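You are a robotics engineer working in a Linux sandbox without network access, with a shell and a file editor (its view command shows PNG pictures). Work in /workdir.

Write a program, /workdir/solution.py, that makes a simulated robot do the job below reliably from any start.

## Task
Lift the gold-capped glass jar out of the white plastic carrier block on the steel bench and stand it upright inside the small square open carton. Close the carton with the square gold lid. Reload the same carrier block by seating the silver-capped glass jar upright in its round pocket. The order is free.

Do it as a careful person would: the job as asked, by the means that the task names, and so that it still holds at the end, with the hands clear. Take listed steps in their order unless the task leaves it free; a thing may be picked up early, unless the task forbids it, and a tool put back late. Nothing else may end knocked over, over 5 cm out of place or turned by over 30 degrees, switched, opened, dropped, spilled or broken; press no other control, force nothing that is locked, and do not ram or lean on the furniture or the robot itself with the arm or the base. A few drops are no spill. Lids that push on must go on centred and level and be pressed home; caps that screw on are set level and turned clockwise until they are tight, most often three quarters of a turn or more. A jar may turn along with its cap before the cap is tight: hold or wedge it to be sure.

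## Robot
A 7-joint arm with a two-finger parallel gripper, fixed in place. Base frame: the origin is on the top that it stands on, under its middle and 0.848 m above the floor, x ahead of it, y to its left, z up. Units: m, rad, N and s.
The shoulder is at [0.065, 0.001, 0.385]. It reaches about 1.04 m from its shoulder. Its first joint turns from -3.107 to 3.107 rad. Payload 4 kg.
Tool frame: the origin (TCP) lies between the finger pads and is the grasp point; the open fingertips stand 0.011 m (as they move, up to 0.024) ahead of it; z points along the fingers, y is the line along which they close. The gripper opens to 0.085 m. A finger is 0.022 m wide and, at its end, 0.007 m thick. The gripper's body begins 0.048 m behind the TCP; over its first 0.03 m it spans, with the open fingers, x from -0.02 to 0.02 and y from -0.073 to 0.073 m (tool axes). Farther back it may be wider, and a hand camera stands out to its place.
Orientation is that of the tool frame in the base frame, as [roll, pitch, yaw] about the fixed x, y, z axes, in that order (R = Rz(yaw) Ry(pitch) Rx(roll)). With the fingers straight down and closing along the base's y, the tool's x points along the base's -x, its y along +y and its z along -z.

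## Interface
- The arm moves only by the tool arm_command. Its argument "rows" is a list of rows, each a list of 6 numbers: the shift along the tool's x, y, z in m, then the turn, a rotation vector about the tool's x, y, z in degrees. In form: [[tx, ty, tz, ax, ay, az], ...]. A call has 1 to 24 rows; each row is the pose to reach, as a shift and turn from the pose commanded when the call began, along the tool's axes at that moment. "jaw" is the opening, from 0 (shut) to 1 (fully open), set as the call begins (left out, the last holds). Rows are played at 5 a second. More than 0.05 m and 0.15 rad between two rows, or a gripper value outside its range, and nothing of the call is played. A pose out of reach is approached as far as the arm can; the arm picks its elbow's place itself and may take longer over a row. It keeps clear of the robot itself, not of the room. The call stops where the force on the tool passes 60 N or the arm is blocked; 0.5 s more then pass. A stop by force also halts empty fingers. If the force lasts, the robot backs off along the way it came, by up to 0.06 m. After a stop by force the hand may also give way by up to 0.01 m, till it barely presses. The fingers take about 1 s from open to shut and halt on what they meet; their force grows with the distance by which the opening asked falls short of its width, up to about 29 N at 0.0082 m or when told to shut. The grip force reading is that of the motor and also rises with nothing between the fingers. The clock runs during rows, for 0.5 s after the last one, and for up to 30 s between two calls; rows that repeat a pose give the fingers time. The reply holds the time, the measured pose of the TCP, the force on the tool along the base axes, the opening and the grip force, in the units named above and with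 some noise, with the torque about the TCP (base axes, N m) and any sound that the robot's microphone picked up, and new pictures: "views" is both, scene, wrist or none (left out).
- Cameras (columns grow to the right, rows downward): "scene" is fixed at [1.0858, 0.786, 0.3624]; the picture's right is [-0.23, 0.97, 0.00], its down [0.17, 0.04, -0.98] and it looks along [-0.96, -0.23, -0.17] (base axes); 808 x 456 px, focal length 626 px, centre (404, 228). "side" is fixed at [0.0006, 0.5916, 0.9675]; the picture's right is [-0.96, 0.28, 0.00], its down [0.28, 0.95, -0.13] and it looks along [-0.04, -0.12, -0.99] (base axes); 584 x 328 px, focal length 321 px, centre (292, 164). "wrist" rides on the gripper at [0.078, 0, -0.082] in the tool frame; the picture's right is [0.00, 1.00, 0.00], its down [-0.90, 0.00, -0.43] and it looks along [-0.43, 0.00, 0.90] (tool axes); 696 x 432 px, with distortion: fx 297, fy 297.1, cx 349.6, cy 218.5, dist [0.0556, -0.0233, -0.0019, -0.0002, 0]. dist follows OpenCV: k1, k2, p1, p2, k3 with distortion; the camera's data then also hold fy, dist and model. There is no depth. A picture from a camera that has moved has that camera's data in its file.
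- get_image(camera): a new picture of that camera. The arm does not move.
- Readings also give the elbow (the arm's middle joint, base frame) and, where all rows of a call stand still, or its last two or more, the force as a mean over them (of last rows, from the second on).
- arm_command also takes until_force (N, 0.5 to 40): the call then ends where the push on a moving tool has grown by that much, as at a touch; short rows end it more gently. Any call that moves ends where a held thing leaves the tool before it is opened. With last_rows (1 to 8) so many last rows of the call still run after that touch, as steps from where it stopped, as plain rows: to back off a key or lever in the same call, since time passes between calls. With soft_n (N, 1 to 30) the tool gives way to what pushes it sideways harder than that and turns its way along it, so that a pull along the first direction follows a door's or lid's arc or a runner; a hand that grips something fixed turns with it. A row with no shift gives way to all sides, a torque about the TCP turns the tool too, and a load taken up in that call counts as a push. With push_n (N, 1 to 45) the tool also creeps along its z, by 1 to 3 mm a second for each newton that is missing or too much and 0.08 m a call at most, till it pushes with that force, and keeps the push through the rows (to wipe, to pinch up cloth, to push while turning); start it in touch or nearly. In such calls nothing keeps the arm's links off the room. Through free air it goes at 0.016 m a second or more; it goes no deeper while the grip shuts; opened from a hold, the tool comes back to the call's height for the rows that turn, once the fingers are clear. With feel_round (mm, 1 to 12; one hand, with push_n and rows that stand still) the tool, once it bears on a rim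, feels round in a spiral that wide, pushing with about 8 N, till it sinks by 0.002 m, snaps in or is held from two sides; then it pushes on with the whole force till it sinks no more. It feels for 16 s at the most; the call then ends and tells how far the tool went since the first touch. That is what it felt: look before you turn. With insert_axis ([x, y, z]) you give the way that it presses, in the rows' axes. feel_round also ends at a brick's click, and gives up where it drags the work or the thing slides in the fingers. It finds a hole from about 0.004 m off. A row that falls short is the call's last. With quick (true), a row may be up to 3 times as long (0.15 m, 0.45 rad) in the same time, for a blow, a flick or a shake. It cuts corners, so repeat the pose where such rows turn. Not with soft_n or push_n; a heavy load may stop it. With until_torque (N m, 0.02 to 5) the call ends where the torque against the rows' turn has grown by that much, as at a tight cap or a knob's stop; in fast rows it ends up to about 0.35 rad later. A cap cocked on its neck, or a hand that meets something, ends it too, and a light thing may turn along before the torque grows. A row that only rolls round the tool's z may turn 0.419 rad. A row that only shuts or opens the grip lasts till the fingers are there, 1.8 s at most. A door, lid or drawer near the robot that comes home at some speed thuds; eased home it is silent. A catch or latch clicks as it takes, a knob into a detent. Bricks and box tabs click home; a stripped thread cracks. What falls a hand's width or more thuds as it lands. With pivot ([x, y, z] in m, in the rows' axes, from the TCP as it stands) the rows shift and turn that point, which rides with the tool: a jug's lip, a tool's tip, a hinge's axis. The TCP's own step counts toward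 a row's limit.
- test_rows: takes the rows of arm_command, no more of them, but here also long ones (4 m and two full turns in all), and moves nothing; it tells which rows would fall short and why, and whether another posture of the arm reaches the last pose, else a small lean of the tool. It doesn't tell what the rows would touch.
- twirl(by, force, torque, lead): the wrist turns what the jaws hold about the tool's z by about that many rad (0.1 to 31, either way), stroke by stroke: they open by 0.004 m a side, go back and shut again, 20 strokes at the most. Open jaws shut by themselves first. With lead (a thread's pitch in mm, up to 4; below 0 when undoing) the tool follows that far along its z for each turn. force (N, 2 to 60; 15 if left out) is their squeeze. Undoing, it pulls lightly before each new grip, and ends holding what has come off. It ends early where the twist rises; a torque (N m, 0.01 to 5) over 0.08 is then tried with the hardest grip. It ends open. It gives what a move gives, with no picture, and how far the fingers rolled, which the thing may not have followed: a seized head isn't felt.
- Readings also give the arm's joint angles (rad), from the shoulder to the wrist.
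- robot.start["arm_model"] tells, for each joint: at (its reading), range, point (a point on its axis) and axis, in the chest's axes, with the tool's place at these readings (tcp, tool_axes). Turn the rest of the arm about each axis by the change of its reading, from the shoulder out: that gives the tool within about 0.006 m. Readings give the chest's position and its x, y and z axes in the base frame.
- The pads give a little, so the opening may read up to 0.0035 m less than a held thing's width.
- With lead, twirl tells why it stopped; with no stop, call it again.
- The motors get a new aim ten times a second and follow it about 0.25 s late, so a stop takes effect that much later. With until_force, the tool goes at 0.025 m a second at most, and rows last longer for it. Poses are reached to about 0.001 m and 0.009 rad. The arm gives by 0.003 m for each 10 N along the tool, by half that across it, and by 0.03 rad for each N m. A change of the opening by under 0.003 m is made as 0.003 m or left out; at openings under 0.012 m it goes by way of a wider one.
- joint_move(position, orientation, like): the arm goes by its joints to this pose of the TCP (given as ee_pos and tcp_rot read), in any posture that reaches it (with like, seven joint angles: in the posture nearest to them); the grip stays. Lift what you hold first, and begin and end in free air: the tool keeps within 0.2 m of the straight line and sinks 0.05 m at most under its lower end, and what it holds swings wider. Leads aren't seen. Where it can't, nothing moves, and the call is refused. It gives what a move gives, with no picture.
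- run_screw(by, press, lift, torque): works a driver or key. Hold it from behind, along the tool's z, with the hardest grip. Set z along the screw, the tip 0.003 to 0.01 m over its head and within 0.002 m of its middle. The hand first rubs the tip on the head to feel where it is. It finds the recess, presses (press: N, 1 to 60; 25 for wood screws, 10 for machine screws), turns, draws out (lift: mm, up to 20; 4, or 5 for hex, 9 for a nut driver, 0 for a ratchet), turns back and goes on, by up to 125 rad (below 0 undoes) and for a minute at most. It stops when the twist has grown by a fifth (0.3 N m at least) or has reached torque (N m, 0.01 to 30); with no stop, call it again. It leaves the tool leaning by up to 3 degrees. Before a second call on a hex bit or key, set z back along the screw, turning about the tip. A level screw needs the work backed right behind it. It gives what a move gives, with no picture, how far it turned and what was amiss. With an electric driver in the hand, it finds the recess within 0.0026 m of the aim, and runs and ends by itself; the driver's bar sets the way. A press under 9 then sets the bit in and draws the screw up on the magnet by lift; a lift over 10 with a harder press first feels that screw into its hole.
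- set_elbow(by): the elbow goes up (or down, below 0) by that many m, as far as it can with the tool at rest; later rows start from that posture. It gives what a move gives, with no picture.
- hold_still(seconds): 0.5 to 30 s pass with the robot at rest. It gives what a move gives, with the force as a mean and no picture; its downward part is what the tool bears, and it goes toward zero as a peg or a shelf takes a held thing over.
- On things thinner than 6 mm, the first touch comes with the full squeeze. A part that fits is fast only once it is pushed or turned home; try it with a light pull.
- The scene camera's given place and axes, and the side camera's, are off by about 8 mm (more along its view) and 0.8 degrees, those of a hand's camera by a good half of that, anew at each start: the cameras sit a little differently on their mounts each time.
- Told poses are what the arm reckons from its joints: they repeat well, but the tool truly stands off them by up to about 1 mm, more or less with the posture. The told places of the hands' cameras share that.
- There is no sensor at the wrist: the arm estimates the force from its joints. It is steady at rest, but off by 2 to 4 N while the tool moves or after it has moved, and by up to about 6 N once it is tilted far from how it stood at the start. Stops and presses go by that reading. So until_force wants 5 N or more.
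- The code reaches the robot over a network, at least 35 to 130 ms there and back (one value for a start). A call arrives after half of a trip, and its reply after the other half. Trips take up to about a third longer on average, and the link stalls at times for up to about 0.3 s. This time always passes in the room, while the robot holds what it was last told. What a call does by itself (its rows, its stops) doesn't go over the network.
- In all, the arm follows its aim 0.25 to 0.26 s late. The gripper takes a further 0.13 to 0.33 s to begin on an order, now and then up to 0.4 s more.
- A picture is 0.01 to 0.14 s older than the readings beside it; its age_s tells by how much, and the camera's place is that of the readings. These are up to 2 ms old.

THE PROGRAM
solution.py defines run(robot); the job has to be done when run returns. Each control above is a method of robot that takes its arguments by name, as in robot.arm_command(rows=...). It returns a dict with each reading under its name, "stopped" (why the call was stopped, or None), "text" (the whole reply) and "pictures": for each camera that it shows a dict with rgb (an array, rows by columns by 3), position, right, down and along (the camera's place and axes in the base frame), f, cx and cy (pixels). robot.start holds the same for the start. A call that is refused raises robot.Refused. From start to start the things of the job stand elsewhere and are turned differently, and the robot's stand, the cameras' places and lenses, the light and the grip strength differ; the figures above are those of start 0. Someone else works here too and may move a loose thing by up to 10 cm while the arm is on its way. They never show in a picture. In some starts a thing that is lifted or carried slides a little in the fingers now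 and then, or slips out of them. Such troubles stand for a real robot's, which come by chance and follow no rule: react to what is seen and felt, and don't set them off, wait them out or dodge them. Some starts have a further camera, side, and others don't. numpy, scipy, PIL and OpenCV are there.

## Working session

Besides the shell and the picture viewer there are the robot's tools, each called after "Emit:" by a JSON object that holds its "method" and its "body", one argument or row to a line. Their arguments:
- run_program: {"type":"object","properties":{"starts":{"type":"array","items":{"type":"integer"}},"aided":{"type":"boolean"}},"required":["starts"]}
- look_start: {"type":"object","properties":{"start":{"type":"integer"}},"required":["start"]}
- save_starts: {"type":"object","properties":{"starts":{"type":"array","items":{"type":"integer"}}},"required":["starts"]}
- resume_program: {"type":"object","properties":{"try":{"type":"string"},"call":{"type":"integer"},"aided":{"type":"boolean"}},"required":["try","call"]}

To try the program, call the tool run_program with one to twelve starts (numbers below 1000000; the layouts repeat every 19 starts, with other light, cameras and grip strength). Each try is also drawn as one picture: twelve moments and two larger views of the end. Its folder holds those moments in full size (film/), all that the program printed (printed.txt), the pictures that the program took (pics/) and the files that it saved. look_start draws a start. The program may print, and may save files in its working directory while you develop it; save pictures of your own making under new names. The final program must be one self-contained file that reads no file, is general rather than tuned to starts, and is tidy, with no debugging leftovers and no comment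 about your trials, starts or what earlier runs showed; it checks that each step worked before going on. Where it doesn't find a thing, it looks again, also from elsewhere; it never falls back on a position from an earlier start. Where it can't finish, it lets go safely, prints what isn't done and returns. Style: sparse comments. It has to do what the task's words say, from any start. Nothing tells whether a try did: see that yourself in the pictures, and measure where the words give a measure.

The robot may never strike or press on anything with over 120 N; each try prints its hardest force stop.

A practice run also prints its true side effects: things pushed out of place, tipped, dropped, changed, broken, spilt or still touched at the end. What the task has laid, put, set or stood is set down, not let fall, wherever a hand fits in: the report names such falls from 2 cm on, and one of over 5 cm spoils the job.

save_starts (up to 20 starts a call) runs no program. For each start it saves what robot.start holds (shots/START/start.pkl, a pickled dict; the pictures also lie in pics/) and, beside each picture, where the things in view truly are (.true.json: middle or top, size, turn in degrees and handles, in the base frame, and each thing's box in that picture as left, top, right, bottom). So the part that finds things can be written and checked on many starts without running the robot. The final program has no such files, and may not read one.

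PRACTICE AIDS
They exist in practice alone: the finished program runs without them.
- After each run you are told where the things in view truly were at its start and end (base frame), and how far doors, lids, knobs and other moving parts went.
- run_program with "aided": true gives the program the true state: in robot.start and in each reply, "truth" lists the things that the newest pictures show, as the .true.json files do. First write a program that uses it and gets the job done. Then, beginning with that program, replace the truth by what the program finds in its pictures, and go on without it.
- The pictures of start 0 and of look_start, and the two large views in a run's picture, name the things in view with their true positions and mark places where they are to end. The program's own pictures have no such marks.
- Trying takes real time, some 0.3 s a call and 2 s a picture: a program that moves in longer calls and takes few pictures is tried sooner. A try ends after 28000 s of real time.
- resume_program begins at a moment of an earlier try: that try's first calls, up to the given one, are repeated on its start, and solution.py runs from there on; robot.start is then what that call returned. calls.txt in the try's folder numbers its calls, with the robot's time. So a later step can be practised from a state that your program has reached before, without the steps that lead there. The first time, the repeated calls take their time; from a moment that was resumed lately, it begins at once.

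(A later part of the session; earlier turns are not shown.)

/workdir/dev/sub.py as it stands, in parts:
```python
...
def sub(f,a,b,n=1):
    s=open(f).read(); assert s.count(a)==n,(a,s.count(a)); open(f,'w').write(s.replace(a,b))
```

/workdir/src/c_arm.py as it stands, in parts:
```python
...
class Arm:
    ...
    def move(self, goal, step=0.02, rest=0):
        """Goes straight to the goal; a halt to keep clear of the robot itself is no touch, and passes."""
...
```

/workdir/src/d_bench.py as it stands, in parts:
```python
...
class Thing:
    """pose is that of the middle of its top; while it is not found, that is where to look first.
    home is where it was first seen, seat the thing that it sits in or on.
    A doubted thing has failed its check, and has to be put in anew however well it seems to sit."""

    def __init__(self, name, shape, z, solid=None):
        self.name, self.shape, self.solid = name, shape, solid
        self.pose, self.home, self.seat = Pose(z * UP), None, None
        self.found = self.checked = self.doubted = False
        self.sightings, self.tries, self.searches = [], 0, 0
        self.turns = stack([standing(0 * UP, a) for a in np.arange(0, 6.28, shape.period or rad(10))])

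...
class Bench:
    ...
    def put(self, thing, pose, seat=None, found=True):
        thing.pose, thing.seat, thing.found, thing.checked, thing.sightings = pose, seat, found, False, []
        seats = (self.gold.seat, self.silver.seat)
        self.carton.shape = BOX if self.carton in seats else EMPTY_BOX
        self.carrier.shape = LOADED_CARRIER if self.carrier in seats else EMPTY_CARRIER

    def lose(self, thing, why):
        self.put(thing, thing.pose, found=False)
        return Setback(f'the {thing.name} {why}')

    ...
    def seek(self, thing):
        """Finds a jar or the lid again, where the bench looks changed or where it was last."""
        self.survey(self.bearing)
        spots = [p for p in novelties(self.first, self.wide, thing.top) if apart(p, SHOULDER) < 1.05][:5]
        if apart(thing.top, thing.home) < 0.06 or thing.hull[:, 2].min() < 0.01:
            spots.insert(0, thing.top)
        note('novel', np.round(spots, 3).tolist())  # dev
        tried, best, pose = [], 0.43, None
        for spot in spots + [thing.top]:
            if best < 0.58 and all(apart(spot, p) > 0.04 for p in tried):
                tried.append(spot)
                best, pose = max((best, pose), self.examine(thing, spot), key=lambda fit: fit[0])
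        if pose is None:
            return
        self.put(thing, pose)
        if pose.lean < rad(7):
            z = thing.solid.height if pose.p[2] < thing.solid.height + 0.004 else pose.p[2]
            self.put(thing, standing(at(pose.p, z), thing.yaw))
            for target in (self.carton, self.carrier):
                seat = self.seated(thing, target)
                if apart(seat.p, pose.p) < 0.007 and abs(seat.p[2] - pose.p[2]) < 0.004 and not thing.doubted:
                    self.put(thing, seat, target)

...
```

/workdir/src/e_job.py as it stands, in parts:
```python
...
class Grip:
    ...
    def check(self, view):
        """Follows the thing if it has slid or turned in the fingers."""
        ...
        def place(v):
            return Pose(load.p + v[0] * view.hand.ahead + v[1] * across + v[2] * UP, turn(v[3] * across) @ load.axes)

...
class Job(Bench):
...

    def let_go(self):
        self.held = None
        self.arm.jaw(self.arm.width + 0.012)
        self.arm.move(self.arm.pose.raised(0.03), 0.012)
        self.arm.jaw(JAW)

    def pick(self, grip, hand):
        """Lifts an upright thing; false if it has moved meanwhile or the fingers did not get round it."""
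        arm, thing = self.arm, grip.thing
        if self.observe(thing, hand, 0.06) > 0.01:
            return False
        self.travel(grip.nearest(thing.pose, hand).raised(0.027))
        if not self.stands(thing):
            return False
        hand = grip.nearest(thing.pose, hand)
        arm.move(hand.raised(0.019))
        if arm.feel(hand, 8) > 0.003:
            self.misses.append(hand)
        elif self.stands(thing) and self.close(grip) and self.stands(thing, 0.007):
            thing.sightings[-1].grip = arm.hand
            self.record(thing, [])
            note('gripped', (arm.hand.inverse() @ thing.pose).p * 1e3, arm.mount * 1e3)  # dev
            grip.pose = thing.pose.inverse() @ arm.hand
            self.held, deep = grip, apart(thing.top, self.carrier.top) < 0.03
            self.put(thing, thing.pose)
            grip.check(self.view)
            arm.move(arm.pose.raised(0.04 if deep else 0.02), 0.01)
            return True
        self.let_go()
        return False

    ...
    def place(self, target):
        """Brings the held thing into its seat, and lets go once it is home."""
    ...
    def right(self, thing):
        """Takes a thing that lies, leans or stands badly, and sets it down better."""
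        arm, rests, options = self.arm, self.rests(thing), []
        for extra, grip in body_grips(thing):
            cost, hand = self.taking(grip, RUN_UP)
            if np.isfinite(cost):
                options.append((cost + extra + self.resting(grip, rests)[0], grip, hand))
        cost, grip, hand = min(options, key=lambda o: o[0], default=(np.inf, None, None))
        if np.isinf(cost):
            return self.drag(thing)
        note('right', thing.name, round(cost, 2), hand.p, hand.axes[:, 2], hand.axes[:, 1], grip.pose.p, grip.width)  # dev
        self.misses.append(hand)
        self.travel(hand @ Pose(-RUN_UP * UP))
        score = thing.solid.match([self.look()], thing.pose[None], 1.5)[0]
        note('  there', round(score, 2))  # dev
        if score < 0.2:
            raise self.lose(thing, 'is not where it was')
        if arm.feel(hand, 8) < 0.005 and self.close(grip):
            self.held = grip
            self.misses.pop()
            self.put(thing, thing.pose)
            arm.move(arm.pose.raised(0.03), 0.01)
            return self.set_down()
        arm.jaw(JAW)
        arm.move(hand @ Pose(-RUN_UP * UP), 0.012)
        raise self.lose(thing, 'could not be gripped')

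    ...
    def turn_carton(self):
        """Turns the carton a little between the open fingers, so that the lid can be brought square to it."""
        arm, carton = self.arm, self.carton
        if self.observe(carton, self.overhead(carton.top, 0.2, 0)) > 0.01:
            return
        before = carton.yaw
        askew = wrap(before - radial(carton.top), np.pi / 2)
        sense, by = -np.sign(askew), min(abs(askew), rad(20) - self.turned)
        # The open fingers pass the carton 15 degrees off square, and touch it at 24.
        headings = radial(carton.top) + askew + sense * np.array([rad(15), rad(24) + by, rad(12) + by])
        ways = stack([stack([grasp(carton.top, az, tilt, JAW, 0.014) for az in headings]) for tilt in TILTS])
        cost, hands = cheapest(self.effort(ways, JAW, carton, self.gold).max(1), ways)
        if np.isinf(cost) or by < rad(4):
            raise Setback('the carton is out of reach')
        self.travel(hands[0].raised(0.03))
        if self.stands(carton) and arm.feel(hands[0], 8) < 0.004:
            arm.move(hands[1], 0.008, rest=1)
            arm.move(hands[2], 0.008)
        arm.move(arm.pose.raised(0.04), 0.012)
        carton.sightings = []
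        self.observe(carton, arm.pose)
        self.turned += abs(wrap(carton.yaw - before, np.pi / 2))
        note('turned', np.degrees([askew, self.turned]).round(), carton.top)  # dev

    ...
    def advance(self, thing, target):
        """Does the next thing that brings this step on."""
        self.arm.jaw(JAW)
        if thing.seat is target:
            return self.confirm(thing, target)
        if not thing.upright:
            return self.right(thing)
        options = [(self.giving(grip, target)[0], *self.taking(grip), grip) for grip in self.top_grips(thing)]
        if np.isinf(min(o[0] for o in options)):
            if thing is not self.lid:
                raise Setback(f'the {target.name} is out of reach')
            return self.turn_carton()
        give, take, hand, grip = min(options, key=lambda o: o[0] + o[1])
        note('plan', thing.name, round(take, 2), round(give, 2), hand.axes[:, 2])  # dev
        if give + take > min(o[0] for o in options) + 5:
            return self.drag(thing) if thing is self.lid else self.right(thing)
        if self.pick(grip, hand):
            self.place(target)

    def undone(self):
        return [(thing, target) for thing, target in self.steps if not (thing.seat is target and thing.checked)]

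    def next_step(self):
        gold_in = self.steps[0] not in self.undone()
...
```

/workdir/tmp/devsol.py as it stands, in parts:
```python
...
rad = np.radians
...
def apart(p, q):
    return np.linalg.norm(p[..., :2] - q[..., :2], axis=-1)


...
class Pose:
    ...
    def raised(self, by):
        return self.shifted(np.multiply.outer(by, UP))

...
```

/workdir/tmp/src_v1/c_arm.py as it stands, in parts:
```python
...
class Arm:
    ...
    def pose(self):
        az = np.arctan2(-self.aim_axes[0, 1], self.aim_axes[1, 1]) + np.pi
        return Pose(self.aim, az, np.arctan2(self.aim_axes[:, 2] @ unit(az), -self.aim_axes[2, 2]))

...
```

```bash
cd /workdir && cat src/a_base.py src/c_arm.py; cat dev/x_r.py; cat build.py
```

```text
"""Packs the gold-capped jar in its carton, closes it, and reloads the carrier with the silver-capped jar."""
import cv2
import numpy as np
from scipy import fft, ndimage
from scipy.optimize import least_squares
from scipy.spatial.transform import Rotation

rad = np.radians
UP = np.array([0.0, 0.0, 1.0])
SHOULDER = np.array([0.06, 0.0, 0.385])
UPPER_ARM, FOREARM, HAND, JAW = 0.4208, 0.3144, 0.3095, 0.085
# The robot's own mast and base plate, as blocks for clearance().
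MAST = (-0.053, 0.19, 0, 0, 0, 0.035, 2.0)
PLATE = (0.02, 0.05, 0, 0.12, 0.18, 0, 0.1)
# Joints 2 to 7 with the hand above the shoulder, and with it well above the bench.
FOLDED, UNFOLDED = (-1.0, 0, 1.7, 0, 1.9, 0), (0.1, 0, 1.6, 0, 1.0, 0)

JAR_R, JAR_H, CAP_H = 0.028, 0.049, 0.021
BOX_W, BOX_H, BOX_FLOOR = 0.068, 0.054, 0.003
LID_W, LID_H, LID_SEATED = 0.077, 0.016, 0.058
COLLAR_R, COLLAR_H, POCKET_FLOOR, JAR_SEATED = 0.0405, 0.089, 0.062, 0.111
BASE_L, BASE_W, BASE_H = 0.147, 0.111, 0.038
TILTS, RUN_UP, TRIES = rad(np.arange(0, 61, 5)), 0.06, 16

# ---------------------------------------------------------------- geometry


def unit(az):
    return np.stack([np.cos(az), np.sin(az), np.zeros(np.shape(az))], -1)


def wrap(a, period):
    return (a + period / 2) % period - period / 2


def turn(vec):
    return cv2.Rodrigues(np.array(vec, float))[0]


def radial(p):
    p = np.asarray(p)
    return np.arctan2(p[..., 1] - SHOULDER[1], p[..., 0] - SHOULDER[0])


def at(p, z):
    return np.array([p[0], p[1], z])


def apart(p, q):
    return np.linalg.norm(p[..., :2] - q[..., :2], axis=-1)


def excess(value, limit):
    return np.maximum(value - limit, 0)


def frame(az, tilt):
    """Tool axes: fingers leaning by tilt towards az, closing level, camera on the az side."""
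    z = np.sin(tilt) * unit(az) - np.cos(tilt) * UP
    x = np.cos(tilt) * unit(az) + np.sin(tilt) * UP
    return np.c_[x, np.cross(z, x), z]


def fingertip(width):
    return np.interp(width, [0, 0.03, 0.056, 0.077, 0.085], [0.0242, 0.0236, 0.0199, 0.014, 0.0109])


def circle(r, z, n, arc=np.pi):
    a = (np.arange(n // 2) + 0.5) / (n // 2) * arc - arc / 2
    normal = unit(np.r_[a, a + np.pi])
    return normal * r + z * UP, normal


def rectangle(length, width, z, n, part=0.85):
    points, normals = [], []
    for k in range(4):
        out, side = (length, width) if k % 2 == 0 else (width, length)
        for t in np.linspace(-part, part, n // 4):
            points.append(unit(k * np.pi / 2) * out / 2 + unit((k + 1) * np.pi / 2) * t * side / 2 + z * UP)
            normals.append(unit(k * np.pi / 2))
    return np.array(points), np.array(normals)


class Pose:
    """A place with its axes, or an array of them."""

    def __init__(self, p, axes=np.eye(3)):
        self.p, self.axes = np.asarray(p, float), np.asarray(axes, float)

    def __matmul__(self, other):
        return Pose(self.p + (self.axes @ other.p[..., None])[..., 0], self.axes @ other.axes)

    def __getitem__(self, index):
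        p, axes = np.broadcast_arrays(self.p[..., None], self.axes)
        return Pose(p[..., 0][index], axes[index])

    @property
    def ahead(self):
        return np.cross(UP, self.axes[..., 1])

    @property
    def lean(self):
        return np.arccos(np.clip(self.axes[..., 2, 2], -1, 1))

    def inverse(self):
        return Pose(-self.p @ self.axes, self.axes.T)

    def points(self, local):
        return self.p[..., None, :] + local @ self.axes.swapaxes(-1, -2)

    def shifted(self, shift):
        return Pose(self.p + shift, self.axes)

    def raised(self, by):
        return self.shifted(np.multiply.outer(by, UP))

    def towards(self, goal, step):
        """Evenly spaced poses on the straight way to the goal."""
        spin = Rotation.from_matrix(goal.axes @ self.axes.T).as_rotvec()
        n = int(np.ceil(max(step, np.linalg.norm(goal.p - self.p), np.linalg.norm(spin) / 3) / step))
        return [Pose(self.p + f * (goal.p - self.p), turn(f * spin) @ self.axes) for f in np.arange(1, n + 1) / n]


def standing(top, yaw=0.0):
    return Pose(top, turn(yaw * UP))


def stack(poses):
    return Pose([q.p for q in poses], [q.axes for q in poses])


def distance(points, blocks):
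    """Signed distance from upright blocks (x, y, yaw, half length, half width, rounding, height)."""
    gap = np.ones(points.shape[:-1])
    for x, y, yaw, length, width, rounding, height in blocks:
        q = np.abs((points - [x, y, 0]) @ turn(yaw * UP))[..., :2] - [length, width]
        side = np.linalg.norm(excess(q, 0), axis=-1) + np.minimum(q.max(-1), 0) - rounding
        above = points[..., 2] - height
        gap = np.minimum(gap, np.hypot(excess(side, 0), excess(above, 0)) + np.minimum(np.maximum(side, above), 0))
    return gap


def clearance(pose, spheres, blocks):
    """The least gap between the blocks and the spheres (x, y, z, radius) that ride with the pose."""
    gap = np.inf
    for part in np.array_split(spheres, 1 + pose.p.size * len(spheres) // 150000):
        gap = np.minimum(gap, (distance(pose.points(part[:, :3]), blocks) - part[:, 3]).min(-1, initial=np.inf))
    return gap


def lowest(pose, spheres):
    return pose.p[..., 2] + (pose.axes[..., 2, :] @ spheres[:, :3].T - spheres[:, 3]).min(-1)


def outside(points, corners):
    """How far points lie outside the area that the corners span, seen from above."""
    ways = circle(1, 0, 36)[1].T
    return (points @ ways - (np.array(corners) @ ways).max(0)).max(-1)
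from b_see import *  # build: drop

# ---------------------------------------------------------------- the arm


class Setback(Exception):
    """A step did not go as it should."""


class Slipped(Setback):
    """The held thing has left the fingers."""


class Declined(Setback):
    """The robot has refused a call, and nothing has moved."""


def wrist(hand):
    return hand.p - HAND * hand.axes[..., 2]


def strain(hand):
    """Grows as the wrist comes too far from the shoulder or too near, or bends too much; infinite out of reach."""
    way = wrist(hand) - SHOULDER
    d = np.linalg.norm(way, axis=-1)
    inner = np.arccos(np.clip((d ** 2 + FOREARM ** 2 - UPPER_ARM ** 2) / (2 * d * FOREARM), -1, 1))
    pitch = (np.arcsin(way[..., 2] / d) - inner)[..., None]
    forearm = np.cos(pitch) * unit(radial(wrist(hand))) + np.sin(pitch) * UP
    bend = np.arccos(np.clip(np.sum(forearm * hand.axes[..., 2], -1), -1, 1))
    return np.where((d > 0.729) | (d < 0.26) | (bend > 1.95), np.inf,
                    40 * excess(d, 0.7) + 10 * excess(0.34, d) + 3 * excess(bend, 1.7))


def hand_spheres(width):
    tip, y = fingertip(width), width / 2
    finger = [(0.007, y + 0.0035, tip - 0.004, 0.004), (-0.007, y + 0.0035, tip - 0.004, 0.004),
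              (0, y + 0.005, tip - 0.016, 0.011), (0, y + 0.009, tip - 0.032, 0.014),
              (0, max(y + 0.01, 0.03), -0.045, 0.024), (0, 0.048, -0.07, 0.025)]
    body = [(0, 0, -0.085, 0.04), (0, 0, -0.12, 0.043), (0, 0, -0.16, 0.047), (0, 0, -0.2, 0.048),
            (0, 0, -0.25, 0.05), (0, 0, -0.31, 0.055), (0.078, 0, -0.095, 0.032), (0.055, 0, -0.17, 0.045),
            (-0.038, 0, -0.1, 0.021)]
    return np.array([(x, side * y, z, r) for x, y, z, r in finger for side in (-1, 1)] + body)


class Arm:
    """pose is where the hand is meant to be, aim what the robot's rows count from, and hand what it reads."""

    def __init__(self, robot):
        self.robot, self.reply = robot, robot.start
        self.model = {name: np.array(value) for name, value in robot.start['arm_model'].items()}
        self.mount = np.zeros(6)
        self.pose = self.aim = self.hand

    @property
    def hand(self):
        return Pose(self.reply['ee_pos'], Rotation.from_euler('xyz', self.reply['tcp_rot']).as_matrix())

    @property
    def angles(self):
        return np.array(self.reply['joint angles'])

    @property
    def width(self):
        return self.reply['width']

    def chain(self, angles):
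        """The places of the joints and the hand's pose at these angles."""
        model = self.model
        points, axes = np.vstack([model['point'], model['tcp']]), model['tool_axes'].T
        for k in reversed(range(len(angles))):
            spin = turn(model['axis'][k] * (angles[k] - model['at'][k]))
            points[k + 1:] = points[k] + (points[k + 1:] - points[k]) @ spin.T
            axes = spin @ axes
        points += self.reply['chest position']
        return points[:-1], Pose(points[-1], axes)

    def posture(self, goal):
        """Joint angles for the pose: elbow up, clear of the mast, and the wrist far from its limits."""
        def errors(angles):
            joints, hand = self.chain(angles)
            links = np.linspace(joints[[1, 3]], joints[[3, 5]], 9).reshape(-1, 3)
            return np.r_[(hand.p - goal.p) / 0.001, (hand.axes - goal.axes).ravel() / 0.01,
                         angles[2::2] * [1, 0.3, 0.3], 0.2 * (angles - self.angles)[4:],
                         excess(0.115, apart(links, np.array(MAST))) / 0.01]

        facing = min(radial(wrist(goal)), radial(MAST) - 0.6)
        fits = [least_squares(errors, [facing, 1, 0, 1.2, 0, bend, 0], bounds=0.97 * self.model['range'].T, ftol=1e-3)
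                for bend in (0.8, -0.8)]
        return min(fits, key=lambda fit: fit.cost).x

    def call(self, control, **arguments):
        """Tells whether the arm was stopped on its way."""
        try:
            self.reply = getattr(self.robot, control)(**arguments)
        except self.robot.Refused as refusal:
            raise Declined(f'the robot refused a move ({refusal})') from refusal
        self.pose = self.aim = self.hand
        stop = self.reply['stopped'] or ''
        if stop: note('  STOP', stop[:110], self.hand.p, self.reply['force'], self.reply.get('sound', ''))  # dev
        if 'left the tool' in stop:
            raise Slipped('it slipped out of the fingers')
        return bool(stop)

    def play(self, poses, **options):
        steps = self.aim.inverse() @ stack(poses)
        rows = np.c_[steps.p, Rotation.from_matrix(steps.axes).as_rotvec(degrees=True)].tolist()
        stopped, goal, hand = self.call('arm_command', rows=rows, **options), poses[-1], self.hand
        note('  play', goal.p, (hand.p - goal.p) * 1e3, self.reply['force'], self.width, self.reply['gripper_force'], self.reply.get('sound', ''))  # dev
        if not stopped and np.linalg.norm(goal.p - hand.p) < 0.003:
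            spin = Rotation.from_matrix(goal.axes @ hand.axes.T).as_rotvec()
            self.pose, self.aim = goal, Pose((hand.p + goal.p) / 2, turn(spin / 2) @ hand.axes)
        return stopped

    def move(self, goal, step=0.02, rest=0):
        """Goes straight to the goal; a halt to keep clear of the robot itself is no touch, and passes."""
        for _ in range(4):
            stopped = self.play((self.pose.towards(goal, step) + [goal] * rest)[:24])
            if stopped and 'near the robot' not in self.reply['stopped']:
                raise Setback('the arm was stopped on its way')
            if np.linalg.norm(self.hand.p - goal.p) < 0.003 and np.abs(self.hand.axes - goal.axes).max() < 0.03:
                return
        raise Setback('the arm did not get there')

    def rise(self, z):
        """Goes straight up to that height, or as far as the arm can."""
        lifts = np.arange(z - self.pose.p[2], 0.005, -0.01)
        lifts = lifts[strain(self.pose.raised(lifts)) < 1]
        if len(lifts):
            self.play(self.pose.towards(self.pose.raised(lifts[0]), 0.03)[:24])

    def route(self, angles):
        """Joint angles on the way to these; every fifth is a stop, since longer joint moves stray from the line."""
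        stops = int(np.abs(angles - self.angles).max() / 0.33) + 1
        return np.linspace(self.angles, angles, 5 * stops + 1)

    def bend(self, angles, hand):
        if self.call('joint_move', position=hand.p.tolist(), like=angles.tolist(),
                     orientation=Rotation.from_matrix(hand.axes).as_euler('xyz').tolist()):
            raise Setback('the arm was stopped on its way')

    def follow(self, route, hands):
        """Goes by the joints, which keeps the elbow up; straight where the robot finds no such way."""
        for k in range(5, len(route), 5):
            try:
                self.bend(route[k], hands[k])
            except Declined:
                note('  declined', hands[k].p, route[k].round(2))  # dev
                self.move(hands[k])
        note('  follow', len(route) // 5, self.hand.p, np.round(self.angles, 2), np.abs(self.angles - route[-1]).max().round(2), self.reply['time_s'])  # dev

    def swing(self, goal):
        """Goes to a pose high above the bench; failing the direct way, by one that the robot finds."""
        route = self.route(self.posture(goal))
        try:
            self.follow(route, [self.chain(angles)[1] for angles in route])
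        except Setback:
            self.bend(route[-1], goal)

    def pass_mast(self, bearing):
        """If the robot's mast stands between the arm and that direction, folds the arm back to get past it."""
        mast = radial(MAST)
        if self.angles[0] > mast > bearing:
            for angles in np.array([[mast + 0.6, *FOLDED], [bearing - 0.3, *FOLDED], [bearing - 0.3, *UNFOLDED]]):
                self.bend(angles, self.chain(angles)[1])

    def stay(self, rows, **options):
        """Keeps still; gives the force on the tool."""
        before = self.pose, self.aim
        if not self.call('arm_command', rows=[[0.0] * 6] * rows, **options):
            self.pose, self.aim = before
        return np.array(self.reply.get('mean force', self.reply['force']))

    def feel(self, goal, force):
        """Moves slowly until something pushes back; gives the distance left to the goal."""
        way = goal.p - self.pose.p
        way /= np.linalg.norm(way) + 1e-9
        idle, left = self.stay(2), np.inf
        for _ in range(6):
            poses = self.pose.towards(goal, 0.004)[:24]
            stopped = self.play(poses, until_force=force)
            if not stopped:
                self.pose = self.aim = poses[-1]
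            before, left = left, (goal.p - self.hand.p) @ way
            if left < 0.001 or (not stopped and len(poses) < 24):
                break
            # The force reading drifts in motion, so a touch has to last or to recur at the same place.
            if stopped and (before - left < 0.0007 or (idle - self.stay(2)) @ way > 0.4 * force):
                break
        return max(left, 0)

    def jaw(self, width):
        self.stay(1, jaw=float(min(width / JAW, 1)))
        note('  jaw', width, self.width, self.reply['gripper_force'])  # dev

    def squeeze(self):
        """The grip force, averaged against its noise."""
        forces = [self.reply['gripper_force']]
        for _ in range(2):
            self.stay(1)
            forces.append(self.reply['gripper_force'])
        note('  squeeze', forces)  # dev
        return np.mean(forces)

    def look(self):
        self.stay(2, views='wrist')
        view = View(self.reply['pictures']['wrist'], self.mount)
        view.hide_fingers(self.hand, self.width)
        return view


_pl, _seated, _BIAS = Job.place, Job.seated, np.zeros(3)
def _biased(self, thing, target):
    return _seated(self, thing, target).shifted(_BIAS * (target is self.carrier and self.held is not None))
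def _cycle(self, target):
    if target is not self.carrier or len(_CALLS) > 140: return _pl(self, target)
    for b in (1.5, -1.5, 2.2, -2.2, 1.0, -1.0, 3.0, -3.0):
        _BIAS[:] = b / 1e3 * unit(radial(target.top))
        note('BIAS', b, target.top)
        _pl(self, target)
        _BIAS[:] = 0
        self.confirm(self.silver, target)
        note('DONE', b, target.top)
        g = self.top_grips(self.silver)[0]
        for _ in range(3):
            if self.pick(g, self.taking(g)[1]): break
    raise SystemExit
Job.place, Job.seated = _cycle, _biased
RESUME = ('054_start423', 249)
import sys,glob,re
mode=sys.argv[1]; parts=[]
for f in sorted(glob.glob('/workdir/src/[a-z]_*.py')):
    L=[l for l in open(f).read().split('\n') if not l.endswith('# build: drop') and not (mode=='final' and l.endswith('# dev'))]
    parts.append('\n'.join(L).strip('\n'))
s='\n\n\n'.join(parts)+'\n'
if mode!='final':
    for extra in sys.argv[2:]: s+=open(extra).read()
    s+=open('/workdir/dev/rec.py').read()
open('/workdir/solution.py','w').write(s); print(len(s.split('\n')),'lines')
```

```bash
cd /workdir && cat src/b_see.py; cat dev/sub.py
```

```text
from a_base import *  # build: drop

# ---------------------------------------------------------------- edge models

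GREY, YELLOW = 0, 1
ALWAYS, FACING, AVERTED, INSIDE, BESIDE = range(5)
CREASE, CONTOUR, PLAIN = range(3)


class Shape:
    """Level outlines below the middle of a thing's top. Each has a channel, a sign
    (1: inner side brighter, -1: darker, 0: either) and a rule for when it shows.
    band holds points that are all lit alike."""

    def __init__(self, period, opening, *outlines, band=None):
        self.period, self.opening, self.band = period, opening, band
        self.points = np.vstack([o[0][0] for o in outlines])
        self.normals = np.vstack([o[0][1] for o in outlines])
        self.channel, self.sign, self.rule = (
            np.concatenate([np.full(len(o[0][0]), o[k]) for o in outlines]) for k in (1, 2, 3))
        self.size = np.hypot(*self.points[:, :2].T).max()

    def shown(self, eye):
        ray = eye - self.points
        facing = np.sum(ray * self.normals, 1) > 0
        rim = self.points[:, :2] - ray[:, :2] * (self.points[:, 2] / ray[:, 2])[:, None]
        reach = np.abs(rim).max(1) if self.period == np.pi / 2 else np.hypot(*rim.T)
        middle = np.hypot(*((rim + self.points[:, :2]) / 2).T)
        beside = np.minimum(reach, middle) > COLLAR_R + 0.004
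        return np.choose(self.rule, [True, facing, ~facing, reach < self.opening, beside])


CAP = Shape(0, 0,
            (circle(0.0276, 0, 48), GREY, 0, ALWAYS),
            (circle(0.0245, 0, 48), GREY, 0, ALWAYS),
            band=np.vstack([circle(r, 0, 48)[0] for r in (0.0254, 0.0267)]))
LID = Shape(np.pi / 2, 0,
            (rectangle(LID_W, LID_W, 0, 56), YELLOW, 1, AVERTED),
            (rectangle(LID_W, LID_W, 0, 56), GREY, 1, FACING),
            (rectangle(LID_W, LID_W, -LID_H, 56), YELLOW, 1, FACING))
RIM = ((rectangle(BOX_W, BOX_W, 0, 56), GREY, 0, ALWAYS),
       (rectangle(0.062, 0.062, 0, 56), GREY, -1, ALWAYS))
EMPTY_BOX = Shape(np.pi / 2, 0.030, *RIM,
                  (rectangle(0.062, 0.062, BOX_FLOOR - BOX_H, 32), GREY, -1, INSIDE))
BOX = Shape(np.pi / 2, 0, *RIM)
BLOCK = ((rectangle(BASE_L - 0.0015, BASE_W - 0.0015, BASE_H - COLLAR_H, 80, 0.75), GREY, 0, BESIDE),)
LOADED_CARRIER = Shape(np.pi, 0, *BLOCK,
                       (circle(COLLAR_R, 0, 24, rad(100)), GREY, 1, FACING),
                       (circle(0.0276, JAR_SEATED - COLLAR_H, 24), GREY, 0, ALWAYS),
                       (circle(0.0245, JAR_SEATED - COLLAR_H, 24), GREY, 0, ALWAYS))
EMPTY_CARRIER = Shape(np.pi, 0.028, *BLOCK,
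                      (circle(COLLAR_R, 0, 40, rad(100)), GREY, 1, ALWAYS),
                      (circle(0.0297, 0, 32, rad(100)), GREY, -1, ALWAYS),
                      (circle(0.0286, POCKET_FLOOR - COLLAR_H, 48), GREY, -1, INSIDE))


# ---------------------------------------------------------------- pictures

def sample(image, uv):
    uv = np.asarray(uv, np.float32)
    flat = uv.reshape(len(uv), -1, 2)
    out = cv2.remap(image, flat[..., 0], flat[..., 1], cv2.INTER_LINEAR)
    return out.reshape(uv.shape[:-1] + image.shape[2:])


class Camera:
    """mount is the hand camera's error: a turn and a shift in its own axes."""

    def __init__(self, picture, mount):
        self.lens = {name: value for name, value in picture.items() if name != 'rgb'}
        self.mount = mount
        u, _, vt = np.linalg.svd(np.array([picture['right'], picture['down'], picture['along']]).T)
        self.told_axes, self.told_eye = u @ vt, np.array(picture['position'])

    @property
    def eye(self):
        return self.told_eye + self.told_axes @ self.mount[3:]

    @property
    def axes(self):
        return self.told_axes @ turn(self.mount[:3])

    def project(self, points):
        p = self.lens
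        c = (points - self.eye) @ self.axes
        depth = np.maximum(c[..., 2], 1e-3)
        x, y = np.clip(c[..., 0] / depth, -1.6, 1.6), np.clip(c[..., 1] / depth, -1.2, 1.2)
        k1, k2, p1, p2, k3 = p.get('dist', np.zeros(5))
        r2 = x * x + y * y
        gain = 1 + r2 * (k1 + r2 * (k2 + r2 * k3))
        u = p['f'] * (x * gain + 2 * p1 * x * y + p2 * (r2 + 2 * x * x)) + p['cx']
        v = p.get('fy', p['f']) * (y * gain + p1 * (r2 + 2 * y * y) + 2 * p2 * x * y) + p['cy']
        return np.where(c[..., 2:] > 0.01, np.stack([u, v], -1), -99)

    def cast(self, uv, z):
        """Where a pixel's ray meets the level z."""
        p = self.lens
        matrix = np.array([[p['f'], 0, p['cx']], [0, p.get('fy', p['f']), p['cy']], [0, 0, 1]])
        x, y = cv2.undistortPoints(np.float64(uv).reshape(1, 1, 2), matrix, p.get('dist', np.zeros(5)))[0, 0]
        ray = self.axes @ [x, y, 1]
        return self.eye + ray * (z - self.eye[2]) / min(ray[2], -0.02)


class View(Camera):
    """A picture with its camera; free marks what the hand and its load do not hide."""

    def __init__(self, picture, mount):
        super().__init__(picture, mount)
        r, g, b = np.moveaxis(cv2.GaussianBlur(np.float32(picture['rgb']), (0, 0), 0.7) + 12, 2, 0)
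        self.grey = 120 * np.log((r + g + b) / 3 + 30)
        self.yellow = cv2.GaussianBlur(100 * np.log((r + g) / (2 * b)), (0, 0), 0.7)
        self.slopes = np.dstack([cv2.Sobel(c, cv2.CV_32F, dx, 1 - dx, scale=0.125)
                                 for c in (self.grey, self.yellow) for dx in (1, 0)])
        self.hand = None
        self.free = np.zeros(self.grey.shape, np.float32)
        self.free[3:-3, 3:-3] = 1

    def hide(self, points, margin):
        hull = cv2.convexHull(np.round(self.project(points)).astype(np.int32))
        cv2.fillConvexPoly(self.free, hull, 0)
        cv2.polylines(self.free, [hull], True, 0, 2 * margin)

    def hide_fingers(self, hand, width):
        self.hand = hand
        tip, y = fingertip(width), width / 2
        pad = [(0.011, y, tip), (0.011, y + 0.008, tip), (0.011, y, tip - 0.04), (0.012, y + 0.02, tip - 0.04)]
        link = [(0.018, y + 0.004, tip - 0.04), (0.018, y + 0.028, tip - 0.045), (0.02, 0.012, -0.075),
                (0.02, 0.07, -0.065)]
        for part in (pad, link):
            for side in (-1, 1):
                corners = np.array([(s * x, side * y, z) for x, y, z in part for s in (-1, 1)])
                self.hide(hand.points(corners), 6 if self.mount.any() else 22)
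        self.free[-14:] = 0

    def discount(self, shape, pose):
        """Wipes out the edges of a thing that is known to stand there."""
        uv, _, _, seen = self.outline(shape, pose)
        for pixel in np.round(uv[seen]).astype(int).tolist():
            cv2.circle(self.slopes, pixel, 3, 0, -1)

    def busy(self, points):
        """The share of the points that lie on edges; near 0 on the bare bench."""
        uv = self.project(points)
        free = sample(self.free, uv) > 0.99
        return np.sum(free & (np.linalg.norm(sample(self.slopes, uv)[..., :2], axis=-1) > 3), -1) / (free.sum(-1) + 1)

    def tint(self, points):
        """Their median yellowness."""
        uv = self.project(points)
        values = sample(self.yellow, uv)[sample(self.free, uv) > 0.99]
        return float(np.median(values)) if len(values) else 0.0

    def grain(self, channel, blur):
        """The direction of the edges around each pixel, as a doubled angle's cosine and sine."""
        g = self.slopes[..., 2 * channel:2 * channel + 2] @ [1, 1j]
        field = g * g / (np.abs(g) ** 2 + 2)
        return cv2.GaussianBlur(np.float32(np.dstack([field.real, field.imag])), (0, 0), blur)

    def outline(self, shape, pose):
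        """The shape's points in the picture, their outward normals there, and which of them show."""
        points = pose.points(shape.points)
        uv = self.project(points)
        along = self.project(points + 1e-4 * np.cross(UP, shape.normals) @ pose.axes.T) - uv
        normal = along[:, ::-1] * [-1, 1] / (np.linalg.norm(along, axis=1)[:, None] + 1e-9)
        shown = shape.shown((self.eye - pose.p) @ pose.axes)
        return uv, normal, shown, shown & (sample(self.free, uv) > 0.99)

    def edges(self, shape, uv, normal, offsets):
        """Edge strength and edge likeness (-1 to 1) at offsets along the normals."""
        slopes = sample(self.slopes, uv[:, None] + offsets[:, None] * normal[:, None])
        g = np.where(shape.channel[:, None, None] == GREY, slopes[..., :2], slopes[..., 2:])
        across = -np.sum(g * normal[:, None], 2)
        power = np.sum(g * g, 2)
        across = np.where(shape.sign[:, None] == 0, np.abs(across), np.maximum(across * shape.sign[:, None], 0))
        return across, np.maximum(2 * across ** 2 - power, -0.3 * power) / (power + 1.5)

    def match(self, shape, pose):
        """How well the shape fits there (up to 1), and the share of it that is in sight."""
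        uv, normal, shown, seen = self.outline(shape, pose)
        if seen.sum() < 8:
            return 0.0, 0.0
        likeness = self.edges(shape, uv, normal, np.array([-0.6, 0, 0.6]))[1].max(1)
        score = float(likeness[seen].mean())
        if shape.band is not None:
            uv = self.project(pose.points(shape.band))
            grey = sample(self.grey, uv)[sample(self.free, uv) > 0.99]
            score -= 0.02 * np.abs(grey - np.median(grey)).mean() - 0.08 if len(grey) else 0
        return score, seen.sum() / shown.sum()

    def fit(self, shape, place, start, spread, spans):
        """Moves the numbers that place() turns into a pose until the shape lies on the picture's edges."""
        x, spread = np.array(start, float), np.array(spread, float)
        for span in spans:
            uv, normal, _, seen = self.outline(shape, place(x))
            offsets = np.arange(-span, span + 0.1, 0.25)
            strength, likeness = self.edges(shape, uv, normal, offsets)
            peak = (strength >= np.roll(strength, 1, 1)) & (strength > np.roll(strength, -1, 1))
            peak[:, [0, -1]] = False
            merit = peak * np.maximum(likeness, 0) * strength ** 0.3 * np.exp(-(offsets / span) ** 2)
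            best = merit.argmax(1)
            rows = np.arange(len(uv))
            weight = seen * peak[rows, best] * np.maximum(likeness[rows, best], 0)
            slope = np.array([np.sum((self.outline(shape, place(x + 0.01 * step))[0] - uv) * normal, 1) * 100
                              for step in np.diag(spread)]).T
            move = np.zeros(len(x))
            for _ in range(4):
                w = weight / (1 + ((offsets[best] - slope @ move) / (0.3 * span)) ** 2)
                move = np.linalg.solve(slope.T * w @ slope + np.eye(len(x)),
                                       slope.T * w @ offsets[best] - (x - start) / spread)
            x += move * spread
        return x

    def settle(self, shape, place, starts, spread):
        """The best fit that can be reached from any of the starts."""
        def merit(x):
            return self.match(shape, place(x))[0]

        starts = sorted(starts, key=merit, reverse=True)[:3]
        spans = (4, 3, 2, 2) if shape.band is None else (2, 2, 1.5)
        return max((self.fit(shape, place, x, spread, spans) for x in starts), key=merit)

    def search(self, shape, z, around, radius, count):
        """The best fitting places (x, y, yaw) of an upright shape with its top at z."""
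        cell = np.clip(np.linalg.norm(self.eye - at(around, z)) / 380, 0.0006, 0.002)
        n = fft.next_fast_len(int(2 * (radius + shape.size) / cell) + 4)
        line = (np.arange(n) - n // 2) * cell
        xs, ys = np.meshgrid(around[0] + line, around[1] + line, indexing='ij')
        used = np.isin(shape.rule, (ALWAYS, AVERTED, BESIDE))
        layers = []
        for level in np.unique(shape.points[used, 2]):
            pick = used & (shape.points[:, 2] == level)
            grid = np.dstack([xs, ys, np.full_like(xs, z + level)])
            uv = np.concatenate([np.float32(self.project(rows)) for rows in np.array_split(grid, 8)])
            plane = sample((self.grey, self.yellow)[shape.channel[pick][0]], uv)
            g = cv2.Sobel(plane, cv2.CV_32F, 0, 1, scale=0.125) + 1j * cv2.Sobel(plane, cv2.CV_32F, 1, 0, scale=0.125)
            field = ndimage.gaussian_filter(g * g / (np.abs(g) ** 2 + 2) * (sample(self.free, uv) > 0.99), 0.7)
            layers.append((pick, fft.fft2(field.astype(np.complex64))))
        best, yaws = np.full((n, n), -1.0), np.zeros((n, n))
        for yaw in np.arange(0, shape.period + 1e-6, 0.003 / shape.size):
            total = 0
            for pick, spectrum in layers:
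                i, j = np.round(shape.points[pick] @ turn(yaw * UP).T / cell).astype(int)[:, :2].T
                normal = shape.normals[pick] @ turn(yaw * UP).T
                kernel = np.zeros((n, n), np.complex64)
                np.add.at(kernel, (i, j), (normal[:, 0] + 1j * normal[:, 1]) ** 2)
                total = total + spectrum * np.conj(fft.fft2(kernel))
            score = fft.ifft2(total).real / used.sum()
            yaws[score > best] = yaw
            best = np.maximum(best, score)
        peaks = (best == ndimage.maximum_filter(best, int(0.008 / cell))) & (best > 0.1)
        peaks &= np.hypot(xs - around[0], ys - around[1]) < radius
        order = np.argsort(-best[peaks])[:count]
        return np.c_[xs[peaks], ys[peaks], yaws[peaks]][order]

    def find(self, shape, z, around, radius, count=6):
        """Sightings of an upright shape, the best first."""
        found = []
        for x, y, yaw in self.search(shape, z, around, radius, count):
            top = np.array([x, y, z])
            ray = top - self.eye
            basis = np.c_[np.eye(3)[:, :2], ray]

            def place(v):
                return standing(top + basis @ v[:3], v[3])

            steps = np.arange(-2, 3) * 0.0018 if shape.band is None else np.arange(-4, 5) * 0.0012
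            starts = [(dx, dy, 0, yaw) for dx in steps for dy in steps]
            v = self.settle(shape, place, starts, [0.005, 0.005, 0.002 / np.linalg.norm(ray), 0.1])
            found.append(Sighting(self, shape, z, place(v)))
        return sorted(found, key=lambda s: -s.score * min(1, s.share / 0.8))


class Sighting:
    """An upright shape as one view shows it; it follows later corrections of the camera's mount.
    grip is the hand's pose if the fingers were shut on it."""

    def __init__(self, view, shape, z, pose):
        self.camera, self.shape, self.z, self.grip = Camera(view.lens, view.mount), shape, z, None
        self.score, self.share = view.match(shape, pose)
        self.local = (pose.p - view.eye) @ view.axes
        self.heading = pose.axes[:, 0] @ view.axes

    @property
    def top(self):
        ray = self.camera.axes @ self.local
        return self.camera.eye + ray * (self.z - self.camera.eye[2]) / ray[2]

    @property
    def height(self):
        """The top's height as told by its size in the picture."""
        return (self.camera.eye + self.camera.axes @ self.local)[2]

    @property
    def yaw(self):
        x, y, _ = self.camera.axes @ self.heading
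        return np.arctan2(y, x)


def calibrate(mount, groups):
    """Sets the mount so that the sightings within each group, of one thing at one place, agree,
    and a thing that was seen in the grip lies midway between the pads."""
    groups = [g for g in groups if g]
    seen, index = sum(groups, []), np.repeat(np.arange(len(groups)), [len(g) for g in groups])
    cameras = Pose([s.camera.told_eye for s in seen], [s.camera.told_axes for s in seen])
    reach = np.linalg.norm([s.local for s in seen], axis=1, keepdims=True)
    rays = np.array([s.local for s in seen]) / reach

    def errors(x):
        points = np.c_[x[6:].reshape(-1, 2)[index], [s.z for s in seen]]
        local = (np.einsum('ni,nij->nj', points - cameras.p, cameras.axes) - x[3:6]) @ turn(x[:3])
        return np.r_[x[:3] / 0.008, x[3:6] / 0.004, np.ravel(np.cross(local, rays) / (0.0005 + 0.0015 * reach)),
                     np.ravel((np.sum(local * rays, 1, keepdims=True) - reach) / (0.0007 + 0.06 * reach ** 2)),
                     [(p - s.grip.p) @ s.grip.axes[:, 1] / 0.0002 for p, s in zip(points, seen) if s.grip]]

    start = np.concatenate([mount] + [g[-1].top[:2] for g in groups])
    mount[:] = least_squares(errors, start, loss='soft_l1', f_scale=1.5, x_scale=0.001).x[:6]


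# ---------------------------------------------------------------- things in any pose

class Solid:
    """Short lines on a convex body, in groups of (points, directions, one face, other face, kind).
    A crease shows with either face, a contour with just one; plain lines run over even parts of the top."""

    def __init__(self, channel, hull, core, *groups):
        self.channel, self.hull, self.core = channel, hull, np.array([core])
        *parts, kind = map(np.vstack, zip(*[np.broadcast_arrays(*g[:4], [g[4]]) for g in groups]))
        self.parts, self.kind = np.float32(parts), kind[:, 0]
        self.middle = (parts[0].max(0) + parts[0].min(0)) / 2
        self.width, self.height = np.ptp(hull, axis=0)[1:]

    def lines(self, view, poses, plain):
        """Where the lines lie in the picture, their directions there, and their lengths if they face the camera."""
        pick = (self.kind == PLAIN) == plain
        points, directions, one, other = self.parts[:, pick]
        ray = np.float32((view.eye - poses.p)[:, None] @ poses.axes) - points
        one, other = np.sum(ray * one, 2) > 0, np.sum(ray * other, 2) > 0
        uv = view.project(poses.points(points))
        along = (view.project(poses.points(points + 0.001 * directions)) - uv) @ [1, 1j] + 1e-9
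        shown = (one ^ other) | (one & (self.kind[pick] != CONTOUR))
        return uv, along / np.abs(along), shown * np.abs(along)

    def match(self, views, poses, blur=0.7):
        """How well each of the poses fits the views, up to 1."""
        total, weight = np.zeros(len(poses.p)), np.full(len(poses.p), 5.0)
        for view in views:
            grain = view.grain(self.channel, blur)
            for part in (slice(k, k + 500) for k in range(0, len(total), 500)):
                uv, along, shown = self.lines(view, poses[part], False)
                free = sample(view.free, uv)
                total[part] -= np.sum(shown * free * np.real(sample(grain, uv) @ [1, -1j] * along ** 2), 1)
                weight[part] += np.sum(shown * (0.5 + 0.5 * free), 1)
        return total / weight

    def roughness(self, views, pose):
        total = weight = 2.0
        for view in views:
            uv, along, shown = self.lines(view, pose[None], True)
            shown *= sample(view.free, uv)
            slope = np.abs(np.real(sample(view.slopes, uv)[..., :2] @ [1, -1j] * along))
            total, weight = total + np.sum(shown * np.minimum(slope, 6)), weight + shown.sum()
        return total / weight

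    def bottom(self, poses):
        return poses.p[:, 2] + (poses.axes[:, 2] @ self.hull.T).min(1)

    def sunk(self, poses, blocks):
        return excess(-self.bottom(poses), 0.002) + excess(-clearance(poses, self.core, blocks), 0.003)

    def scatter(self, spot, blocks, n=60000):
        """Poses near the spot in which it may rest: flat or on its side on the bench, or any way against a block."""
        rng = np.random.default_rng(0)
        free = np.arange(n) % 3 > 0
        lean = np.where(free, np.arccos(rng.uniform(-1, 1, n)), rng.choice([0, 0.5, 0.5, 0.5, 1], n) * np.pi)
        angles = np.c_[rng.uniform(0, 6.3, n), lean, free * rng.uniform(0, 6.3, n)]
        poses = Pose(at(spot, 0) + rng.uniform(-0.06, 0.06, (n, 3)) * [1, 1, 0],
                     Rotation.from_euler('ZYZ', angles).as_matrix()) @ Pose(-self.middle)
        poses = poses.raised(free * rng.uniform(0, 0.1, n) - self.bottom(poses))
        touching = clearance(poses, np.c_[self.hull, np.zeros(len(self.hull))], blocks) < 0.012
        return poses[(self.sunk(poses, blocks) < 0.003) & (touching | ~free)]

    def anneal(self, views, poses, steps, blocks):
        """Shakes the best poses by ever smaller steps; none may sink into the bench or the blocks."""
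        rng = np.random.default_rng(0)
        for step in steps:
            merit = self.match(views, poses, 0.5 + 500 * step) - 40 * self.sunk(poses, blocks)
            best = np.argsort(-merit)[:int(4 + 1.2e7 * step ** 2)]
            shake = step * rng.normal(size=(1200, 6)) * (np.arange(1200) >= len(best))[:, None]
            nudge = Pose(self.middle + 0.5 * shake[:, :3], Rotation.from_rotvec(30 * shake[:, 3:]).as_matrix())
            poses = poses[np.resize(best, 1200)] @ nudge @ Pose(-self.middle)
        return merit[best[0]], poses[0]

    def locate(self, views, spot, blocks, axis):
        """Score and pose of the best fit near the spot. Its top is the plainer end, in doubt the one towards axis."""
        steps = 0.004 * 0.75 ** np.arange(10)
        fits = [self.anneal(views, self.scatter(spot, blocks), steps, blocks)]
        for spread, first in ((0.02, 2), (0.001, 6)):
            flips = Pose(2 * self.middle + np.outer(np.linspace(-spread, spread, 200), UP), np.diag([1, -1, -1]))
            fits.append(self.anneal(views, (max(fits, key=lambda fit: fit[0])[1] @ flips)[:], steps[first:], blocks))
        note('  locate', [(round(s, 2), round(self.roughness(views, q), 1), q.p.round(3).tolist(), round(np.degrees(q.lean))) for s, q in fits])  # dev
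        return max(fits, key=lambda fit: fit[0] - 0.1 * self.roughness(views, fit[1]) + 0.08 * axis @ fit[1].axes[:, 2])


def jar_solid(n=24):
    """The glass hardly shows, so the lines are those of the cap."""
    rim, out = circle(JAR_R, 0, n)
    along = np.cross(UP, out)
    half, edge = np.tan(np.pi / n) * along, JAR_R * unit(np.arange(16) * np.pi / 8)
    return Solid(GREY, np.vstack([edge, edge - JAR_H * UP]), (0, 0, -JAR_H / 2, JAR_H / 2),
                 (0.0276 * out, along, out, UP, CREASE), (0.0245 * out, along, UP, UP, CREASE),
                 (rim - 0.004 * UP, along, out, out, CREASE),
                 (rim - CAP_H * UP, along, out, -UP, CREASE), (0.025 * out - CAP_H * UP, along, -UP, -UP, CREASE),
                 *[(rim - z * UP, UP, out + half, out - half, CONTOUR) for z in (0.004, 0.0105, 0.017)],
                 (0.0276 * out - 0.002 * UP, along, out, out, PLAIN), (0.018 * out, along, UP, UP, PLAIN))


def lid_solid():
    rim, out = rectangle(LID_W, LID_W, 0, 28)
    along = np.cross(UP, out)
    corners, edge = (out + along)[::7] * LID_W / 2, rectangle(LID_W, LID_W, 0, 20, 1)[0]
    return Solid(YELLOW, np.vstack([edge, edge - LID_H * UP]), (0, 0, 0, 0),
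                 (rim, along, out, UP, CONTOUR), (rim - LID_H * UP, along, out, -UP, CONTOUR),
                 *[(corners - z * UP, UP, out[::7], along[::7], CONTOUR) for z in (0.005, 0.011)],
                 *[(rim * k, out, UP, UP, PLAIN) for k in (0.84, 0.92)])
A,B,C,D,E=['/workdir/src/'+f for f in ('a_base.py','b_see.py','c_arm.py','d_bench.py','e_job.py')]
def sub(f,a,b,n=1):
    s=open(f).read(); assert s.count(a)==n,(a,s.count(a)); open(f,'w').write(s.replace(a,b))
```

```bash
cd /workdir/dev && python3 - <<'EOF'
from sub import *
sub(D, '''    A doubted thing has failed its check, and has to be put in anew however well it seems to sit."""''',
       '''    A doubted thing has failed its check, and is taken as it lies however well it seems to stand."""''')
sub(D, '''        self.sightings, self.tries, self.searches = [], 0, 0''', '''        self.sightings, self.tries, self.searches, self.fumbles = [], 0, 0, 0''')
sub(D, '''        if pose.lean < rad(7):
            z =''', '''        if pose.lean < rad(7) and not thing.doubted:
            z =''')
sub(D, ''' < 0.004 and not thing.doubted:''', ''' < 0.004:''')
sub(E, '''    def let_go(self):''', '''    def take(self, grip):
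        self.held, grip.thing.doubted, grip.thing.fumbles = grip, False, 0
        self.put(grip.thing, grip.thing.pose)

    def let_go(self):''')
sub(E, '''            self.held, deep = grip, apart(thing.top, self.carrier.top) < 0.03
            self.put(thing, thing.pose)
            grip.check(self.view)
            arm.move(arm.pose.raised(0.04 if deep else 0.02), 0.01)''', '''            self.take(grip)
            grip.check(self.view)
            arm.move(arm.pose.raised(0.04 if apart(thing.top, self.carrier.top) < 0.03 else 0.02), 0.01)''')
sub(E, '''            self.held = grip
            self.misses.pop()
            self.put(thing, thing.pose)
''', '''            self.misses.pop()
            self.take(grip)
''')
sub(E, '''        if self.pick(grip, hand):
            self.place(target)
''', '''        if self.pick(grip, hand):
            return self.place(target)
        thing.fumbles += 1
        if thing.fumbles > 2:
            thing.doubted = True
            raise self.lose(thing, 'could not be picked up')
''')
EOF
cd /workdir; cat dev/rec.py; sed -i "s/249)/249)/" dev/x_r.py; grep -n "" runs/054_start423/calls.txt | sed -n 236,252p | cut -c1-170
```

```text
import pickle as _pk, traceback as _tb
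np.set_printoptions(precision=4, suppress=True, linewidth=250, legacy='1.25')
_LOG = open('log.txt', 'w'); _CALLS = []; _PAST = []
if 'RESUME' in globals():
    _START, _PAST = _pk.load(open(f'/workdir/runs/{RESUME[0]}/calls.pkl', 'rb')); _PAST = _PAST[:RESUME[1]]


def note(*x):
    _LOG.write('%3d ' % len(_CALLS) + ' '.join(map(str, x)) + '\n'); _LOG.flush()


class _Rec:
    def __init__(s, r): s.r, s.start, s.Refused = r, (_START if _PAST else r.start), r.Refused
    def __getattr__(s, n):
        def f(**k):
            if len(_CALLS) < len(_PAST):
                name, _, out = _PAST[len(_CALLS)]; assert name == n, 'replay diverged'
                _CALLS.append((n, k, out))
                if 'refused' in out: raise s.Refused(out['refused'])
                return out
            try: out = getattr(s.r, n)(**k)
            except s.Refused as e: _CALLS.append((n, k, {'refused': str(e)})); raise
            _CALLS.append((n, k, out)); return out
        return f


_run = run


def run(robot):
    try: _run(_Rec(robot))
    except Exception: note(_tb.format_exc()); print(_tb.format_exc()[-300:])
    finally: _pk.dump((_START if _PAST else robot.start, _CALLS), open('calls.pkl', 'wb'))
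236:236 385.5 s joint_move
237:237 387.1 s joint_move
238:238 388.1 s arm_command
239:239 389.1 s arm_command
240:240 391.6 s arm_command
241:241 393.4 s joint_move
242:242 394.7 s joint_move
243:243 396.1 s joint_move
244:244 397.1 s arm_command
245:245 398.0 s arm_command
246:246 399.5 s arm_command
247:247 403.0 s arm_command
248:248 405.1 s joint_move
249:249 406.4 s joint_move
250:250 407.3 s arm_command
251:251 409.0 s joint_move
252:252 410.6 s joint_move
```

```bash
cd /workdir && python3 build.py dev dev/x_r.py
```

```text
1690 lines
```

Emit:
{"method": "resume_program", "body": {
  "try": "054_start423",
  "call": 245,
  "aided": true
}}

```text
start 423: the program ran to its end; ended at 1038 s after 390 calls; force stops 0; side effects: none; picture: runs/056_start423/film.png
truly, at the start (base frame, m): gold-capped cream jar middle [0.025, 0.5, 0.083], turned -90.0 degrees; gift box top [-0.018, 0.762, 0.003], turned 155.0 degrees; carton lid middle [0.209, 0.721, 0.008], turned -112.0 degrees; jar carton middle [-0.018, 0.762, 0.027], turned 155.0 degrees; silver-capped cream jar middle [0.21, 0.54, 0.021], turned -90.0 degrees; puck top [0.025, 0.5, 0.062], turned -90.0 degrees; jar cap middle [0.025, 0.5, 0.1], turned -90.0 degrees; jar puck middle [0.025, 0.5, 0.044], turned -90.0 degrees
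truly, at the end (base frame, m): gift box top [-0.018, 0.763, 0.003], turned 155.0 degrees; carton lid middle [-0.019, 0.763, 0.05], turned -115.0 degrees; jar carton middle [-0.018, 0.763, 0.027], turned 155.0 degrees; puck top [0.024, 0.459, 0.062], turned -92.0 degrees; jar cap middle [-0.019, 0.764, 0.042], turned -85.0 degrees; jar cap middle [0.024, 0.458, 0.1], turned -80.0 degrees; jar puck middle [0.024, 0.459, 0.044], turned -92.0 degrees
truly, parts that move: press lever turns from 0 (shut) to 90 (open) degrees: -0 at the start, -0 to -0 on the way, -0 at the end; press ram slides from 0 (shut) to 56 (open) mm: -0 at the start, -0 to -0 on the way, -0 at the end; packing drawer slides from 0 (shut) to 340 (open) mm: 0 at the start, 0 to 0 on the way, 0 at the end; check scale tare button slides from 0 (shut) to 2 (open) mm: -0 at the start, -0 to -0 on the way, -0 at the end; outfeed start button slides from 0 (shut) to 3 (open) mm: -0 at the start, -0 to -0 on the way, -0 at the end; capper button slides from 0 (shut) to 3 (open) mm: -0 at the start, -0 to -0 on the way, -0 at the end; outfeed stop button slides from 0 (shut) to 3 (open) mm: -0 at the start, -0 to -0 on the way, -0 at the end; seals drawer slides from 0 (shut) to 340 (open) mm: 0 at the start, 0 to 0 on the way, 0 at the end
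```

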